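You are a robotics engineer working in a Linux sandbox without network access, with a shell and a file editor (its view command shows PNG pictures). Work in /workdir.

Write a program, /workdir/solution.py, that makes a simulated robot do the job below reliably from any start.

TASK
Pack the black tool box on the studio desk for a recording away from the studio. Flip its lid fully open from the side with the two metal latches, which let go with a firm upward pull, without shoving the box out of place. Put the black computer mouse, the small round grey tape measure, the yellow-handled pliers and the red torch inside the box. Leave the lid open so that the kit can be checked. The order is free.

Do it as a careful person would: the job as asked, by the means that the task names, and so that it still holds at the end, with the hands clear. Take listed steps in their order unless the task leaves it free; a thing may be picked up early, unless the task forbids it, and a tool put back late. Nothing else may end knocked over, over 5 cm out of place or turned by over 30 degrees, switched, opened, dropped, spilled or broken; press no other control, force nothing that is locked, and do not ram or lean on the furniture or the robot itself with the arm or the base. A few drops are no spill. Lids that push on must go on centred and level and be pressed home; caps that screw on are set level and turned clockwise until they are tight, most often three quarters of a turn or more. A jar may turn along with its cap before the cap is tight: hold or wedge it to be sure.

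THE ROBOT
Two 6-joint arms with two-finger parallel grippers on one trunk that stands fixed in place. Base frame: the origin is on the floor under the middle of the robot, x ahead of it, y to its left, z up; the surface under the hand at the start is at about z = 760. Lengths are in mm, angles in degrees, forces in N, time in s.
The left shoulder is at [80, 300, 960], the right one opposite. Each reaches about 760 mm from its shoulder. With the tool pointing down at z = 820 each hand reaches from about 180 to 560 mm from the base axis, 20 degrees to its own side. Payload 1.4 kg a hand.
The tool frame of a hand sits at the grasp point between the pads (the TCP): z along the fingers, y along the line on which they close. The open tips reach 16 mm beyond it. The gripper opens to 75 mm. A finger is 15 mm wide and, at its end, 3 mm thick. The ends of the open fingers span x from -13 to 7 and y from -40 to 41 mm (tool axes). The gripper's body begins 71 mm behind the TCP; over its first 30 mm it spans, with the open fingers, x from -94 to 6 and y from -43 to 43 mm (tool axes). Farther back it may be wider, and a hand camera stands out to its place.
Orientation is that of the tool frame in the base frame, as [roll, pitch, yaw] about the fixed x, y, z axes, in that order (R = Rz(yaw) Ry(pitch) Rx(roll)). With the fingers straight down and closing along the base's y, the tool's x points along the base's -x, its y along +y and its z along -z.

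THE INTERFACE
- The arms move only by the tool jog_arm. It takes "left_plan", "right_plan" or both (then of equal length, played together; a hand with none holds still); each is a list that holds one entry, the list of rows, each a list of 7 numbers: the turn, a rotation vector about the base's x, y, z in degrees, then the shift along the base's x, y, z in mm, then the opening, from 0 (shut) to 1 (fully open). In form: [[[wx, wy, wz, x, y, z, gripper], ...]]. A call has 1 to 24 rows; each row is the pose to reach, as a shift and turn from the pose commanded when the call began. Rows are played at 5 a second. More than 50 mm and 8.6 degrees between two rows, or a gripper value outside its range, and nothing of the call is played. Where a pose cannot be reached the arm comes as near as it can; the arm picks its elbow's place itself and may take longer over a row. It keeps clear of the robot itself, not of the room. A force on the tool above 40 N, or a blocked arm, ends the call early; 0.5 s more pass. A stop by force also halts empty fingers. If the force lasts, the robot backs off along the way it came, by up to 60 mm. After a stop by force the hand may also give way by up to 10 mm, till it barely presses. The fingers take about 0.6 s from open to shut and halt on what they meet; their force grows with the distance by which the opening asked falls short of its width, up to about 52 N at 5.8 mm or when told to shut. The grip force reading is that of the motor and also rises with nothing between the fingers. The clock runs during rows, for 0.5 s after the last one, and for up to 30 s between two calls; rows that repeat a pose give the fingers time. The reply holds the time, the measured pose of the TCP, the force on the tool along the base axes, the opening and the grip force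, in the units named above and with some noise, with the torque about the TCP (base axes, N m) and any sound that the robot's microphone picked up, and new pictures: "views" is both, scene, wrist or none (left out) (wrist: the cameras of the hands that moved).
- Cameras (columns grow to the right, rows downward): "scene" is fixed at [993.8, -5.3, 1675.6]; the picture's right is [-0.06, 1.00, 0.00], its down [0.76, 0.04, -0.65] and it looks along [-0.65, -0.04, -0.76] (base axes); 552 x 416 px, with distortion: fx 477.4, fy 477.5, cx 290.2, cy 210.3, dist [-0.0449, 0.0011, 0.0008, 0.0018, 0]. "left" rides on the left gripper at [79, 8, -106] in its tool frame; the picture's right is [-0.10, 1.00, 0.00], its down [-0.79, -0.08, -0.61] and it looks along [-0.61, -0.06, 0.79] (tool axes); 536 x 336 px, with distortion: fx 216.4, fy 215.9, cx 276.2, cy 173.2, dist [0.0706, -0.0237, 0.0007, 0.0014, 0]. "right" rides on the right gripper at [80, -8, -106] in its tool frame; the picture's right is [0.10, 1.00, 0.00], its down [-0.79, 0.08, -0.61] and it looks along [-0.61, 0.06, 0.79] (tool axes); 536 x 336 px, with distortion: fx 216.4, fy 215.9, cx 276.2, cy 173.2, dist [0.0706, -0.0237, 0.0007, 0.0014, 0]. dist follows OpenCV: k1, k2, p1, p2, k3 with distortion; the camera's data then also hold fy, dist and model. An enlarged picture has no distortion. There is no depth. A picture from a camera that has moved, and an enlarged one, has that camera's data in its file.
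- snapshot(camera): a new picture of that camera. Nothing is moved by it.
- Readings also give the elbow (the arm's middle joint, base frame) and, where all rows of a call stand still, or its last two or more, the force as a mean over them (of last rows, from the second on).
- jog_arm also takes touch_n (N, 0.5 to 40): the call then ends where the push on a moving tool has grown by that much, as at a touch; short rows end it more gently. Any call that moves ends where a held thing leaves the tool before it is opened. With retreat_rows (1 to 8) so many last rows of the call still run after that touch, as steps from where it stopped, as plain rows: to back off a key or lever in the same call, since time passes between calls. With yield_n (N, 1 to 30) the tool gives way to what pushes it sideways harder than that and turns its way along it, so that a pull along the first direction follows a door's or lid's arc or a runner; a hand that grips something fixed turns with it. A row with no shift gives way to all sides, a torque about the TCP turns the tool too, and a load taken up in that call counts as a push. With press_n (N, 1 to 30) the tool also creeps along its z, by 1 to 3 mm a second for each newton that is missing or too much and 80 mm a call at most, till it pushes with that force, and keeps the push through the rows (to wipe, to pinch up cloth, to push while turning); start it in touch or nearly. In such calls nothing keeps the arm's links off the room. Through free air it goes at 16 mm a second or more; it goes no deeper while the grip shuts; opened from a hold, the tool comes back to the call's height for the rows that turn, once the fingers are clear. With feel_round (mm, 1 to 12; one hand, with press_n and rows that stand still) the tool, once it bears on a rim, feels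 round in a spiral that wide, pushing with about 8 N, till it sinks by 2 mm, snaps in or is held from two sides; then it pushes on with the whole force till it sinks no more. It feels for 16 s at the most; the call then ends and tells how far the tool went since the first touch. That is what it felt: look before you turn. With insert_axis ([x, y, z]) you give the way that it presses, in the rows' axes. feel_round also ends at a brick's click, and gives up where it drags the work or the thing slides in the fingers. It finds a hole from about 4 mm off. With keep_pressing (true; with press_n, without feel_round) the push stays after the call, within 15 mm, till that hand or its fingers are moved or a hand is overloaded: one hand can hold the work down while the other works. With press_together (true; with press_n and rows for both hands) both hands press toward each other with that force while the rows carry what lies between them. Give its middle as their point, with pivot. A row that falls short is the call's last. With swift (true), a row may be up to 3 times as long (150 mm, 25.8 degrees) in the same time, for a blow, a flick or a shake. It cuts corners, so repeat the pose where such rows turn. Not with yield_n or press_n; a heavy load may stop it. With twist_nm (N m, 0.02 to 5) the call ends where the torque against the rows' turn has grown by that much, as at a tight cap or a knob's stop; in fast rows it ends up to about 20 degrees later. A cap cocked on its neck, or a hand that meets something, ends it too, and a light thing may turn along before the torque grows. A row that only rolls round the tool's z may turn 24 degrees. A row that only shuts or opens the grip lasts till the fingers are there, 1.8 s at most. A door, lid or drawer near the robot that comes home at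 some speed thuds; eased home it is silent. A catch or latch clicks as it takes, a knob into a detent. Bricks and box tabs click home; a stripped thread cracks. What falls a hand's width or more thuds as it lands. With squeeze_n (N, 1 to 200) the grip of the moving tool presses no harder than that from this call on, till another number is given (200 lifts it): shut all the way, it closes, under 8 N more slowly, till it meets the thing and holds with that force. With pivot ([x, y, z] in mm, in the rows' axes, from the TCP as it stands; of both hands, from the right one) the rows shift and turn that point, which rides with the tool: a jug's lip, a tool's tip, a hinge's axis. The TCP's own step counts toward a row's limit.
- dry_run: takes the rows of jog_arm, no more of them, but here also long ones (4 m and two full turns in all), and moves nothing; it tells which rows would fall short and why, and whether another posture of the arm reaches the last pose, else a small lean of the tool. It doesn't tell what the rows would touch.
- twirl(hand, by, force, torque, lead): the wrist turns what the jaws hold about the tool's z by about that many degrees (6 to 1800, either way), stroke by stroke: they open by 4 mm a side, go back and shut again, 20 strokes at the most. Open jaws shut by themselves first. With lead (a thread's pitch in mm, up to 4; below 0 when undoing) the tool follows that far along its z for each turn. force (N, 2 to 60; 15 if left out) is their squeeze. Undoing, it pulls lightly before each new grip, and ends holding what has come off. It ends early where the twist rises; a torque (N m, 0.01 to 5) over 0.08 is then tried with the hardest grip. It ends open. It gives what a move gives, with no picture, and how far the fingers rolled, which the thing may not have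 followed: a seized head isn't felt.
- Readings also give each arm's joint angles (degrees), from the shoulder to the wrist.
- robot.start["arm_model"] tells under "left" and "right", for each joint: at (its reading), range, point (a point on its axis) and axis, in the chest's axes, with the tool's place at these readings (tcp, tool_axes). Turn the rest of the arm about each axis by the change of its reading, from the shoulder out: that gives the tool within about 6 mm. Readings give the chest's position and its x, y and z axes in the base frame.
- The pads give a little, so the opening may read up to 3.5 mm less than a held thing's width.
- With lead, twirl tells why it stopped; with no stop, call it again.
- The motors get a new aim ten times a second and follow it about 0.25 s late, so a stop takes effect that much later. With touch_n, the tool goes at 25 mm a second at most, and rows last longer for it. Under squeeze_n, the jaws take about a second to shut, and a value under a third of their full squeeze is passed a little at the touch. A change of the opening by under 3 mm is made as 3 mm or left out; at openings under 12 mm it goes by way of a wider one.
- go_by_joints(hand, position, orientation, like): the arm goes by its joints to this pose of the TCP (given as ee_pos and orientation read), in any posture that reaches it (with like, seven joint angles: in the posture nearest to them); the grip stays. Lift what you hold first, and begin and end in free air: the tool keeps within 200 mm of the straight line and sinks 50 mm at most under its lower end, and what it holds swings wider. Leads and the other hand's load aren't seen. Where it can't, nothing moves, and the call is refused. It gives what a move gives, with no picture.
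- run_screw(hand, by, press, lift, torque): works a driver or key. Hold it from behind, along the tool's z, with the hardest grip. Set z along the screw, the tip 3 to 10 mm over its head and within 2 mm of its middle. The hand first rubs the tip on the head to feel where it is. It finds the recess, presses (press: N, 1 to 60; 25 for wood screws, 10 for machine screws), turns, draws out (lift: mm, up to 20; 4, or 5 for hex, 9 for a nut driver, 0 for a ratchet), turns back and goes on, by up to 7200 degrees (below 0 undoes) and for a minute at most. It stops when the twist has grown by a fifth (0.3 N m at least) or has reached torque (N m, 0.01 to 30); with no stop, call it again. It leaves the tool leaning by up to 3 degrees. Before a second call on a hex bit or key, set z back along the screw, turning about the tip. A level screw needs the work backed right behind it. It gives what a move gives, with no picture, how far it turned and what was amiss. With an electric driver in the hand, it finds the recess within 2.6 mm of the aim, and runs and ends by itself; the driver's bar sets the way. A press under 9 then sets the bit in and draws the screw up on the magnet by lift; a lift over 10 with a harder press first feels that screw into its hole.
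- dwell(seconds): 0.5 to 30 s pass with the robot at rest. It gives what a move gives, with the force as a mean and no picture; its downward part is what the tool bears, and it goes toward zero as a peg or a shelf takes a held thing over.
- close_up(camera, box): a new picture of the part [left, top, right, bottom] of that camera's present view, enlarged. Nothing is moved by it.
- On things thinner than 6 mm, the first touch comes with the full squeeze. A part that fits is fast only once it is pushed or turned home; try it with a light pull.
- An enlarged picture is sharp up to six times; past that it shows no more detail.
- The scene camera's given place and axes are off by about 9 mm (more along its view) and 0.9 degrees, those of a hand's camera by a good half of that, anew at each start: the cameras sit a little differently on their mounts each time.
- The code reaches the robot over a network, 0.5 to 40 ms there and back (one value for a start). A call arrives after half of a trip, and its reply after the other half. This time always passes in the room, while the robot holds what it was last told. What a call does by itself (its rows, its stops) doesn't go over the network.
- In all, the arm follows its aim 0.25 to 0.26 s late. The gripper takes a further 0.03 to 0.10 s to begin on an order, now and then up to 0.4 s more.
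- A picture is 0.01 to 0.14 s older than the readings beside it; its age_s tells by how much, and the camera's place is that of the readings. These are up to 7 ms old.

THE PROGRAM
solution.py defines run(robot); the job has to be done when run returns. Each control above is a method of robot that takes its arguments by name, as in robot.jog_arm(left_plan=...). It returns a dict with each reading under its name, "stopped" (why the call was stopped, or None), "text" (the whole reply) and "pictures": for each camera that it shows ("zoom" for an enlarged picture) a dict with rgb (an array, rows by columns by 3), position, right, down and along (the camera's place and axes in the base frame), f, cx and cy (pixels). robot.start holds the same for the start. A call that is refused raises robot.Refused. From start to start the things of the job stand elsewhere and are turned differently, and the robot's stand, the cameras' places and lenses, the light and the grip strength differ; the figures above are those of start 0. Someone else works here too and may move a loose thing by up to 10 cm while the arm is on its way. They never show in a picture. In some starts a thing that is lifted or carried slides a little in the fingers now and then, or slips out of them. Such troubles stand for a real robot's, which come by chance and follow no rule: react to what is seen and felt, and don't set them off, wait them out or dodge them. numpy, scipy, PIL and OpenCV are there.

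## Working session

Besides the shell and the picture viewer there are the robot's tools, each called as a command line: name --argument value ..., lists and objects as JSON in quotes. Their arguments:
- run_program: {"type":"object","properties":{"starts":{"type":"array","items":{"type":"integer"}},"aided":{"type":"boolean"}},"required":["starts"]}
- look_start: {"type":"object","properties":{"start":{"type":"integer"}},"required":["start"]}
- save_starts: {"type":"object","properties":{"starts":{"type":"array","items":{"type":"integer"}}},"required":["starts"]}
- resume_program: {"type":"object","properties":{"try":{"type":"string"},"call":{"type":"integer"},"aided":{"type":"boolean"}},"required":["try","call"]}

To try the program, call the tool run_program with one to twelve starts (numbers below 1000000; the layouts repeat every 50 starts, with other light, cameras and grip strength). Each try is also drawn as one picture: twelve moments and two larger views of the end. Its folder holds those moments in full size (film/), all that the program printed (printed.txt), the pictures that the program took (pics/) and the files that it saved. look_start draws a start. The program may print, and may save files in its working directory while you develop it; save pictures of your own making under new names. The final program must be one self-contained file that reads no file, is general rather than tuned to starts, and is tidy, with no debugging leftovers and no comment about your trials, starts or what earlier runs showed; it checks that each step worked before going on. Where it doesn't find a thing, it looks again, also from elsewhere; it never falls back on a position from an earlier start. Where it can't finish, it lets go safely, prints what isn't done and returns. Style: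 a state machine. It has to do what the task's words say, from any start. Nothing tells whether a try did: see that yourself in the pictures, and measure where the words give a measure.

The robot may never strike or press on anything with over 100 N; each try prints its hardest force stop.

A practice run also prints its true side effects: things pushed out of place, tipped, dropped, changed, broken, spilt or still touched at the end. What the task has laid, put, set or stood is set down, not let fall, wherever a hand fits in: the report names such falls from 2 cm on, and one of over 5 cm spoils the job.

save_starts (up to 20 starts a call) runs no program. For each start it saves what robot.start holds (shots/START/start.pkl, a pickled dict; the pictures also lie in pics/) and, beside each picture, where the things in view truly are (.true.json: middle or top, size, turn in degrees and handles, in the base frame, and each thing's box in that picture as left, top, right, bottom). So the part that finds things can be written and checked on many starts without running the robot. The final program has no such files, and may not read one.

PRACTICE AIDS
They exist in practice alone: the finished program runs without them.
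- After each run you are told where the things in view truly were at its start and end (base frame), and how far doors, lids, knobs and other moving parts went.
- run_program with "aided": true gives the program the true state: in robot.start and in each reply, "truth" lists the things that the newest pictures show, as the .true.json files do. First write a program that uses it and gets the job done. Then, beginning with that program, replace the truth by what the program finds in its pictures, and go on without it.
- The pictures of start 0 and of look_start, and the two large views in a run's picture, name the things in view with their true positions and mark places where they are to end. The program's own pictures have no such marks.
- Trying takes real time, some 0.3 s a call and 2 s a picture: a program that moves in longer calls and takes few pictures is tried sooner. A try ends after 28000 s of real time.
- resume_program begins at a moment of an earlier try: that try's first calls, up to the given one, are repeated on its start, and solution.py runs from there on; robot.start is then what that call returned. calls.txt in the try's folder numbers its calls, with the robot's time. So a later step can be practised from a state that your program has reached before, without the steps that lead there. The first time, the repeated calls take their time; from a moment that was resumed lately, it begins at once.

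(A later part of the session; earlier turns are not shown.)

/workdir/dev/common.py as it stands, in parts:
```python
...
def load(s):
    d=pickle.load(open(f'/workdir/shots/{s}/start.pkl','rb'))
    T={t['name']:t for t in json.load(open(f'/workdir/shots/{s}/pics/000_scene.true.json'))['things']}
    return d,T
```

```bash
cd /workdir; cat dev/fake.py; cat dev/data.py; cat dev/common.py; sed -n 1,80p dev/sim.py; cat dev/x6.py | head -70
```

```text
import sys,runpy,pickle,json,numpy as np,os,io,contextlib
from scipy.spatial.transform import Rotation as Rot
class Fake:
    class Refused(Exception): pass
    def __init__(s,n):
        s.start=pickle.load(open(f'/workdir/shots/{n}/start.pkl','rb'))
        s.start['truth']=json.load(open(f'/workdir/shots/{n}/pics/000_scene.true.json'))['things']; s.s=dict(s.start); s.pics=s.start["pictures"]
    def __getattr__(s,name):
        def f(**kw):
            s.s=dict(s.s)
            for side in('left','right'):
                if side+'_plan' in kw:
                    w=np.array(kw[side+'_plan'][0][-1])
                    s.s[side+'_ee_pos']=list(np.array(s.s[side+'_ee_pos'])+w[3:6])
                    s.s[side+'_orientation']=list((Rot.from_rotvec(w[:3],degrees=True)*Rot.from_euler('xyz',s.s[side+'_orientation'],degrees=True)).as_euler('xyz',degrees=True))
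                    s.s[side+'_gripper_width']=75*w[6]
            s.s["pictures"]=s.pics; return s.s
        return f
if __name__=='__main__':
    g=runpy.run_path('/workdir/solution.py'); os.chdir('/tmp')
    with contextlib.redirect_stdout(io.StringIO()): g['run'](Fake(int(sys.argv[1])))
    print('fake ok')
import pickle,sys,time,os,glob,re
for f in ('p1_kin.py','p2_eye.py','p2b_cal.py','p2c_find.py','p3_arm.py','p4_box.py'): exec(open('/workdir/dev/'+f).read())
from mont import mont
import json
np.set_printoptions(precision=1,suppress=True,linewidth=200)
def allT(s):
    A={}
    for c in ['left','right','scene']:
        for t in json.load(open(f'/workdir/shots/{s%50}/pics/000_{c}.true.json'))['things']: A[t['name']]=t
    return A
def getviews(run):
    st,log=pickle.load(open(run+'/log.pkl','rb')); V=[]; last=st; T={}
    for i,r in enumerate([st]+[l[2] for l in log]):
        if 'left_ee_pos' in r: last=r
        T.update({t['name']:t for t in r.get('truth',[])})
        for S in SIDES:
            if S in r.get('pictures',{}): v=View(S,{**last,'pictures':r['pictures']}); v.call=i; v.truth=dict(T); V.append(v)
    return V
def dataset(run,force=False):
    run=run if '/' in run else '/workdir/runs/'+run; V=getviews(run); n=len(V) if '015_' in run else 22; f=run+'/cal.pkl'
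    if force or not os.path.exists(f):
        cal={s:Calibration() for s in SIDES}; m=calibrate(V[:n],cal)
        for v in V[n:]: v.position,v.axes=cal[v.side].camera(v,cal[v.side].values)
        pickle.dump(([(v.position,v.axes) for v in V],{s:(c.values,c.shift) for s,c in cal.items()},m),open(f,'wb'))
    P,c,m=pickle.load(open(f,'rb'))
    for v,(p,a) in zip(V,P): v.position,v.axes=p,a
    return V[:n],V[n:],allT(int(re.search(r'start(\d+)',run).group(1))),c
def pix(v,X):
    l=(X-v.position)@v.axes; return (l[...,:2]/np.maximum(l[...,2:],1)*v.focal+v.middle).astype(np.float32)
def gam(rgb): return (255*(rgb[...,::-1]/255)**.5).astype(np.uint8)
import json,pickle,glob,numpy as np,cv2
def load(s):
    d=pickle.load(open(f'/workdir/shots/{s}/start.pkl','rb'))
    T={t['name']:t for t in json.load(open(f'/workdir/shots/{s}/pics/000_scene.true.json'))['things']}
    return d,T
exec(open('/workdir/solution.py').read())
K=Arm.STIFFNESS; C=np.array([5,5,5,1.5,1.5,1.5])
def jac(side,q):
    Q=q+np.vstack([np.zeros(6),np.degrees(1e-4)*np.eye(6)]); tcp,ax,P=forward(side,Q)
    def J(p): return (p[1:]-p[0]).T/1e-4/1000
    Jw=np.radians(rotvec(ax[1:]@ax[0].T)).T/1e-4
    hand=tcp+ax@np.array([-38,0,-100.]); M=np.diag([.032]*3+[.0018]*3)+0.0015*Jw.T@Jw
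    for m,p in ((.45,P[:,1]),(.3,(P[:,0]+P[:,1])/2),(.4,P[:,2]),(.3,(P[:,2]+P[:,3])/2),(.2,P[:,3]),(.46,(P[:,3]+P[:,5])/2),(.35,P[:,4]),(.7,hand)): M=M+m*J(p).T@J(p)
    return M,J(tcp),J(tcp+16*ax[...,2])
def simulate(box,hs,hq,ss,sq,dq,rows,run,point,normal,pre=16.,hrows=(0,),hdir=(0,1),T=0.7,mu=0.25):
    """rows: striker command in mm along dq (from -run); returns tau(t), F(t)"""
    B=box.frame[1][:,1:].T; Mh,Jh,_=jac(hs,hq); Ms,_,Js=jac(ss,sq); Jh3=Jh; Jh=B@Jh; Js=B@Js; dq=np.radians(dq)
    hdq=np.r_[np.linalg.solve(Jh3[:,:3],B.T@unit(hdir))/1000,0,0,0]
    Mhi,Msi=np.linalg.inv(Mh),np.linalg.inv(Ms)
    mb,ml=1.2,.5; m=mb+ml; zc=(mb*.045+ml*.16)/m; Ib=mb*.0062; I=Ib+mb*(zc-.045)**2+ml*(.0045+(.16-zc)**2)
    x=np.zeros(3); v=np.zeros(3); qh=np.zeros(6); vh=np.zeros(6); qs=-run*dq; vs=np.zeros(6); cs=-run; ch=0; dt=2e-4; out=[]
    def arm(p):
        r=np.array([p[0],p[1]-zc]); c,s=np.cos(x[2]),np.sin(x[2]); r=np.array([c*r[0]-s*r[1],s*r[0]+c*r[1]]); return r,x[:2]+r+[0,zc]-p,v[:2]+v[2]*np.array([-r[1],r[0]])
    cr=lambda r,f:r[0]*f[1]-r[1]*f[0]
    n=np.array(normal,float); t_=np.array([-n[1],n[0]]); point=np.array(point)/1000
    for i in range(int(T/dt)):
        t=i*dt-0.05
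        cs+=(np.interp(t,0.2*np.arange(len(rows)+1),[-run,*rows])-cs)*dt/0.04; ch+=(np.interp(t,0.2*np.arange(len(hrows)+1),[0,*hrows])-ch)*dt/0.04
        F=np.array([0,-m*9.81]); Tq=0; body=[]
        r,d,w=arm((0,.191)); fh=(8000*(Jh@qh-d)+80*(Jh@vh-w)+[0,pre])*(pre>0); F=F+fh; Tq+=cr(r,fh)
        for y in (-.095,.095):
            r,d,w=arm((y,0)); N=max(0,-30000*d[1]-150*w[1]+(m*9.81-pre)/2); f=np.array([-.33*N*np.tanh(w[0]/.005),N]); F=F+f; Tq+=cr(r,f); body.append((r,f))
        r,d,w=arm(point); pen=(Js@qs-d)@n; rel=Js@vs-w; N=max(0,6000*pen+70*rel@n*min(pen/3e-4,1)) if pen>0 else 0
        fs=N*(n+mu*t_*np.tanh(rel@t_/.02)); F=F+fs; Tq+=cr(r,fs)
        if point[1]<.124: body.append((r,fs))
        a=F/m; al=Tq/I; rh=arm((.106,.124))[0]; rb=arm((0,.045))[0]; ab=a+al*np.array([-rb[1],rb[0]])-v[2]**2*rb
        tau=-(Ib*al+cr(rb-rh,mb*(ab+[0,9.81]))-sum(cr(r-rh,f) for r,f in body))
        out.append((t,tau,N,-np.degrees(x[2]),1000*x[0],np.linalg.norm(Js@vs),fh[1]))
        v+=dt*np.r_[a,al]; x+=dt*v
        vh+=dt*Mhi@(K*(ch*hdq-qh)-C*vh-Jh.T@(fh-[0,pre])); qh+=dt*vh
        vs+=dt*Msi@(K*(cs*dq-qs)-C*vs-Js.T@fs); qs+=dt*vs
    return np.array(out)
def brief(o):
    av=lambda y,ms:np.convolve(y,np.ones(ms*5)/ms/5,'valid').max()
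    hit=np.argmax(o[:,2]>0)
    def barrier(deg):
        for thr in np.arange(1.3,6,.05):
            w=a=0
            for tau in o[::5,1]:
                w+=(tau-thr)/.007*1e-3; a+=w*1e-3
                if a<0: a=w=0
                if a>np.radians(deg): break
            else: return thr
    return 'v %.2f t %.2f F %.0f/%.0f  tau peak %.2f 20ms %.2f 50ms %.2f bar.3 %.2f bar1 %.2f tilt %.0f'%(o[hit-1,5],o[hit,0],o[:,2].max(),av(o[:,2],20),o[:,1].max(),av(o[:,1],20),av(o[:,1],50),barrier(.3),barrier(1),o[:,3].max())

def _run(robot):
    R = robot; job = Job(robot); T = R.T['tool box']; box = job.box = Box([*T['centre'][:2], T['yaw']]); B = box.frame[1]
    solids = FIXED + [LOW_THINGS]
    for arm in job.arms:
        arm.straight(np.append(arm.pose[0][:2], max(arm.pose[0][2], DESK + 235)), step=30); job.park(arm)
    Lift.LOW, Lift.HIGH = (-1, -45, -20, -48, -1), (1, 50, 20, 48, 1)
    lift = max((Lift(box, s, 10, solids) for s in SIDES), key=lambda l: l.value)
    a = job.arms[lift.side == 'right']; h = job.other(a)
    a.travel(lift.posture(0, 45), job.around(a)); a.settle()
    a.straight(*lift.poses(0, 5), step=8); a.grip(30); a.straight(*lift.poses(0, -12), step=8); a.grip(0, 200)
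    a.trim[:] = 0; jog({a: [a.order(a.q)] * 2})
    tcp, axes = a.pose; R.watch = True; out = []
    def state():
        L = R.T['tool box lid']; return L['now'], L['pivot'][2] - 885, L['handles'][0][2] - 891
    for f in (7, 10, *range(11, 27)):
        rise = a.pose[0][2] - tcp[2]
        held = inverse(a.side, tcp + rise * UP, axes, nearest=True)
        a.trim += 0.5 * (held - a.q)
        if not jog({a: [a.order(held, f * UP, -0.2 * B[:, 0])] * 2}): return
        s = state(); out.append(f'{f}:{s[1]:.0f}/{s[2]:.0f}')
        if s[0] > 1 or min(s[1:]) > 3: break
    print('w', a.width, *out[-5:], 'lid', s[0], 'rise', round(a.pose[0][2] - tcp[2]))
    if s[0] > 1: return
    R.watch = False
    other = solids + a.solids()
    def poses(c, back):
        x, heading, dip, roll = c.T
        axes = tool_axes(box.place[2] - 90 + heading, 90 - dip) @ about(2, roll)
        tip = pose_of(box.frame, np.stack([x, 0 * x + 104 + back, 0 * x + 115], -1))[0]
        return tip - 16 * axes[..., 2], axes
    def score(c):
        v = [room_and_gap(h.side, inverse(h.side, *poses(c, b)), hand_balls(0)[12:], other + box.solids()) for b in (0, 70)]
        return np.min(v, 0) - (c[:, 0] / 30) ** 2 - (c[:, 1] / 20) ** 2 - (c[:, 2] / 20) ** 2
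    c, v = search(score, (-120, -60, -10, -180), (120, 60, 60, 180))
    h.opening = 0.; h.travel(inverse(h.side, *poses(c, 70)), job.around(h)); h.settle(); R.watch = True
    for backs in ((47, 23, 0, -20), (40, 10, -20), (22, -25), (0, -30), (-30, -30), (-50, -30), (-75, -30)):
        pp = [h.order(inverse(h.side, *poses(c, b))) for b in (*backs, 40, 70, 70)]
        plan = [[*rotvec(ax @ h.aim[1].T), *(p - h.aim[0]), 0] for p, ax in pp]
        a.reply = h.reply = R.jog_arm(**{h.side + '_plan': [np.round(plan, 3).tolist()]}, swift=True); h.aim = pp[-1]
        s = state()
        if a.reply['stopped'] or s[0] > 1: break
    print('tap', c, backs, s)
```

```bash
cd /workdir; cat dev/feas2.py; python3 - <<'E'
import json
for t in json.load(open('/workdir/shots/15/pics/000_scene.true.json')).get('things', []) if isinstance(json.load(open('/workdir/shots/15/pics/000_scene.true.json')),dict) else json.load(open('/workdir/shots/15/pics/000_scene.true.json')): print(t)
E
```

```text
from p1_kin import *
from feas import allT,thing
import sys,time
def rot(ax,deg):
    a=np.radians(deg); c,s=np.cos(a),np.sin(a); R=np.zeros(a.shape+(3,3)); i,j=(ax+1)%3,(ax+2)%3
    R[...,ax,ax]=1; R[...,i,i]=c; R[...,j,j]=c; R[...,j,i]=s; R[...,i,j]=-s; return R
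def boxsol(c,yaw,ang,hollow):
    B=turn(UP,yaw); o=np.array([c[0],c[1],0.]); L=turn(-B[:,0],ang); piv=o+B@[0,106,884]
    S=[Solid(piv+L@B@(np.array(p)-[0,106,884]),h,L@B,r) for p,h,r in [((0,0,905.5),(192,96,13.5),8),((0,0,940),(74,6,8),5)]]
    if hollow: S+=[Solid(o+B@p,h,B) for p,h in [((0,102,822),(200,2,61)),((0,-102,822),(200,2,61)),((198,0,822),(2,104,61)),((-198,0,822),(2,104,61))]]
    else: S+=[Solid(o+B@[0,0,822],(200,106,61),B)]
    return S
def search(score,lo,hi,rng,n=6000,rounds=8,keep=40):
    lo,hi=np.array(lo,float),np.array(hi,float); x=rng.uniform(lo,hi,(n*4,len(lo))); s=score(x)
    for r in range(rounds):
        b=np.argsort(-s)[:keep]; x,s=x[b],s[b]
        y=np.clip(x[rng.integers(len(x),size=n//4)]+rng.normal(size=(n//4,len(lo)))*(hi-lo)*.1*.75**r*(rng.uniform(size=(n//4,len(lo)))<.6),lo,hi)
        x,s=np.r_[x,y],np.r_[s,score(y)]
    b=s.argmax(); return x[b],s[b]
F=np.diag([-1.,1,-1])
# name: yaw offset, grasp z, lean max, balls(x,y,z,r) about centre, rest height, width
OB={'computer mouse':(90,778,10,[(x,y,0,19) for x in(-37,0,37) for y in(-12,12)],19,63,779,10),
'tape measure':(0,798,15,[(19*np.cos(a),0,19*np.sin(a),16) for a in np.arange(8)*np.pi/4],34,32,794,5),
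'torch':(0,779,30,[(x,0,0,19) for x in(-65,-30,0,30,65)],19,36,779,20),
'pliers':(0,775,8,[(-80,-20,0,8),(-80,20,0,8),(0,0,0,8),(80,0,0,8)],8,40,768,15)}
def gap(c,r,W): return np.min([(s.distance(c)-r).min(-1) for s in W],0)
def study(s,ang_grasp=0):
    T=allT(s); c=T['tool box']['centre']; yaw=T['tool box']['yaw']; o=f'{s:2d} {"A" if -135<yaw<-45 else "B" if 45<yaw<135 else "C"} {c[0]:.0f},{c[1]:4.0f},{yaw:4.0f} '
    tum=np.array(T['tumbler']['centre']); dis=[Solid(tum,(0,0,10),radius=45),Solid(tum+[30,-120,0],(0,0,5),radius=55),Solid(tum+[100,900,60],(0,0,75),radius=35),CHEST]
    B=turn(UP,yaw); rng=np.random.default_rng(0)
    for n,(da,z,ml,balls,rest,w,cz,off) in OB.items():
        balls=np.array(balls,float); t=T[n]; o+=n[:4]+':'
        for S in SIDES:
            def grasp(x,ang):
                G=rot(2,180.*(x[:,0]>0))@rot(0,x[:,2])@rot(1,-x[:,1])@F; gp=np.c_[x[:,3],0*x[:,3],z-cz+0*x[:,3]]
                return G,gp
            def gscore(x,ang):
                G,gp=grasp(x,ang); O=turn(UP,t['yaw']+da); R=O@G; p=gp@O.T+[*t['centre'][:2],cz]
                q=inverse(S,p,R); q2=inverse(S,p+(UP-R[:,:,2])*25,R); sc=np.minimum(joint_room(q),joint_room(q2)+3)*3; m=sc>0
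                if m.any():
                    W=[thing(T[k]) for k in OB if k!=n]+dis+boxsol(c,yaw,ang,False); H=hand_balls(min(75,w+28))
                    cc,r=arm_balls(S,q[m],H); sc[m]=np.min([sc[m],gap(cc,r,W),clearance(S,q2[m],H,W),gap(cc[:,8:],r[8:],[DESK_TOP])+8],0)
                return np.minimum(sc,30)
            def pscore(x,out=False):
                G,gp=grasp(x,0); O=B@rot(2,x[:,6])@rot(0,x[:,8])@rot(1,x[:,7]); bc=balls[:,:3]@np.swapaxes(O,1,2)
                h=-(bc[...,2]-balls[:,3]).min(1); fall=h-rest; cen=np.c_[x[:,4:6],764+h]@B.T+[c[0],c[1],0]; bc=bc+cen[:,None]
                R=O@G; p=cen+np.einsum('nij,nj->ni',O,gp); q=inverse(S,p,R); l=abs((bc-[c[0],c[1],0])@B)
                sc=np.min([joint_room(q)*3,(197-l[...,0]-balls[:,3]).min(1)+3,(101-l[...,1]-balls[:,3]).min(1)+3,(32-fall)],0); m=sc>0
                if m.any():
                    cc,r=arm_balls(S,q[m],hand_balls(min(75,w+12))); sc[m]=np.min([sc[m],gap(cc,r,boxsol(c,yaw,105,True)+dis),gap(cc[:,8:],r[8:],[DESK_TOP])+8],0)
                return np.minimum(sc,30)
            lo=[-1,-40,-ml,-off,-180,-80,-180,-25,-35]; hi=[1,55,ml,off,180,80,180,25,35]
            g0=search(lambda x:gscore(x,0),lo[:4],hi[:4],rng,300,3)[1]; g1=search(lambda x:gscore(x,105),lo[:4],hi[:4],rng,300,3)[1] if g0>0 else -99
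            x,p=search(pscore,lo,hi,rng,2500)
            def both(x):
                sc=gscore(x,0); m=sc>-5
                if m.any(): sc[m]=np.minimum(sc[m],pscore(x[m]))
                sc[~m]-=200; return sc
            d=search(both,lo,hi,rng,2000)[1] if g0>0 else -99
            f=lambda v:'%2d'%v if v>0 else ' -'
            o+=f' {S[0]}{f(g0)},{f(g1)},{f(p)},{f(d)}'
        o+='|'
    print(o,flush=True)
if __name__=='__main__':
    for s in sys.argv[1:]: study(int(s))
{'name': 'tool box lid', 'centre': [551.0, 112.0, 927.0], 'handles': [[656.0, 97.0, 890.0]], 'moves': 'turns', 'axis': [-0.14, -0.99, 0.0], 'pivot': [445.0, 127.0, 884.0], 'now': -0.0, 'shut_open': [0.0, 105.0], 'box': [196, 199, 382, 382]}
{'name': 'computer mouse', 'centre': [526.0, -243.0, 779.0], 'size': [63.0, 112.0, 38.0], 'yaw': 44.0, 'tilt': 0, 'foot_top_z': [760.0, 798.0], 'box': [180, 216, 217, 236]}
{'name': 'tool box', 'centre': [550.0, 112.0, 821.0], 'size': [400.0, 208.0, 123.0], 'yaw': 82.0, 'tilt': 0, 'foot_top_z': [760.0, 883.0], 'box': [197, 249, 382, 412]}
{'name': 'tape measure', 'centre': [339.0, 140.0, 793.0], 'size': [72.0, 32.0, 67.0], 'yaw': -33.0, 'tilt': 1, 'foot_top_z': [760.0, 827.0], 'box': [345, 260, 378, 289]}
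{'name': 'pliers', 'centre': [336.0, -309.0, 768.0], 'size': [173.0, 40.0, 16.0], 'yaw': 32.0, 'tilt': 1, 'foot_top_z': [758.0, 777.0], 'handles': [[298.0, -324.0, 767.0]], 'box': [238, 167, 255, 208]}
{'name': 'torch', 'centre': [276.0, -26.0, 782.0], 'size': [167.0, 44.0, 44.0], 'yaw': 100.0, 'tilt': 0, 'foot_top_z': [760.0, 804.0], 'handles': [[281.0, -49.0, 778.0]], 'box': [304, 211, 363, 249]}
{'name': 'tumbler', 'centre': [540.0, -410.0, 806.0], 'size': [80.0, 78.0, 92.0], 'yaw': -90.0, 'tilt': 0, 'foot_top_z': [760.0, 852.0], 'box': [145, 165, 178, 209]}
{'name': 'mug', 'centre': [570.0, -530.0, 807.0], 'size': [116.0, 78.0, 95.0], 'yaw': -30.0, 'tilt': 0, 'foot_top_z': [760.0, 855.0], 'handles': [[616.0, -557.0, 815.0]], 'box': [110, 147, 153, 190]}
{'name': 'notepad', 'centre': [430.0, 530.0, 764.0], 'size': [210.0, 297.0, 8.0], 'yaw': -90.0, 'tilt': 0, 'foot_top_z': [760.0, 768.0], 'box': [381, 347, 567, 435]}
{'name': 'controller undo key', 'centre': [720.0, -286.0, 794.0], 'handles': [[720.0, -286.0, 798.0]], 'moves': 'slides', 'axis': [0.0, 0.0, -1.0], 'now': -0.0, 'shut_open': [0.0, 3.0], 'box': [119, 242, 130, 252]}
{'name': 'controller bounce key', 'centre': [720.0, -320.0, 794.0], 'handles': [[720.0, -320.0, 798.0]], 'moves': 'slides', 'axis': [0.0, 0.0, -1.0], 'now': -0.0, 'shut_open': [0.0, 3.0], 'box': [113, 235, 123, 244]}
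{'name': 'controller stop key', 'centre': [720.0, -252.0, 794.0], 'handles': [[720.0, -252.0, 798.0]], 'moves': 'slides', 'axis': [0.0, 0.0, -1.0], 'now': -0.0, 'shut_open': [0.0, 3.0], 'box': [126, 250, 137, 260]}
{'name': 'controller play key', 'centre': [720.0, -218.0, 794.0], 'handles': [[720.0, -218.0, 798.0]], 'moves': 'slides', 'axis': [0.0, 0.0, -1.0], 'now': -0.0, 'shut_open': [0.0, 3.0], 'box': [133, 258, 144, 268]}
{'name': 'controller record key', 'centre': [720.0, -184.0, 794.0], 'handles': [[720.0, -184.0, 798.0]], 'moves': 'slides', 'axis': [0.0, 0.0, -1.0], 'now': -0.0, 'shut_open': [0.0, 3.0], 'box': [140, 266, 151, 277]}
{'name': 'controller arm key', 'centre': [720.0, -150.0, 794.0], 'handles': [[720.0, -150.0, 798.0]], 'moves': 'slides', 'axis': [0.0, 0.0, -1.0], 'now': -0.0, 'shut_open': [0.0, 3.0], 'box': [146, 274, 159, 286]}
{'name': 'transport controller', 'centre': [760.0, -270.0, 775.0], 'size': [300.0, 160.0, 30.0], 'yaw': -90.0, 'tilt': 0, 'foot_top_z': [760.0, 790.0], 'box': [58, 214, 175, 322]}
```

```bash
cd /workdir; ls -la dev/p*.py solution.py; ls runs | tail -3
```

```text
-rw-r--r-- 1 agent agent 11216 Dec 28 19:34 dev/p1_kin.py
-rw-r--r-- 1 agent agent  6863 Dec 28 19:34 dev/p2_eye.py
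-rw-r--r-- 1 agent agent  4940 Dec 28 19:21 dev/p2b_cal.py
-rw-r--r-- 1 agent agent  7375 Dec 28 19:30 dev/p2c_find.py
-rw-r--r-- 1 agent agent  7131 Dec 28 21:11 dev/p3_arm.py
-rw-r--r-- 1 agent agent  7357 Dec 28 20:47 dev/p4_box.py
-rw-r--r-- 1 agent agent  5868 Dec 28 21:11 dev/p6_job.py
-rw-r--r-- 1 agent agent  2972 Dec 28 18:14 dev/probe_bot.py
-rw-r--r-- 1 agent agent  3268 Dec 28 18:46 dev/probe_latch.py
-rw-r--r-- 1 agent agent 62668 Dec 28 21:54 solution.py
029_start16
030_start16
031_start16
```

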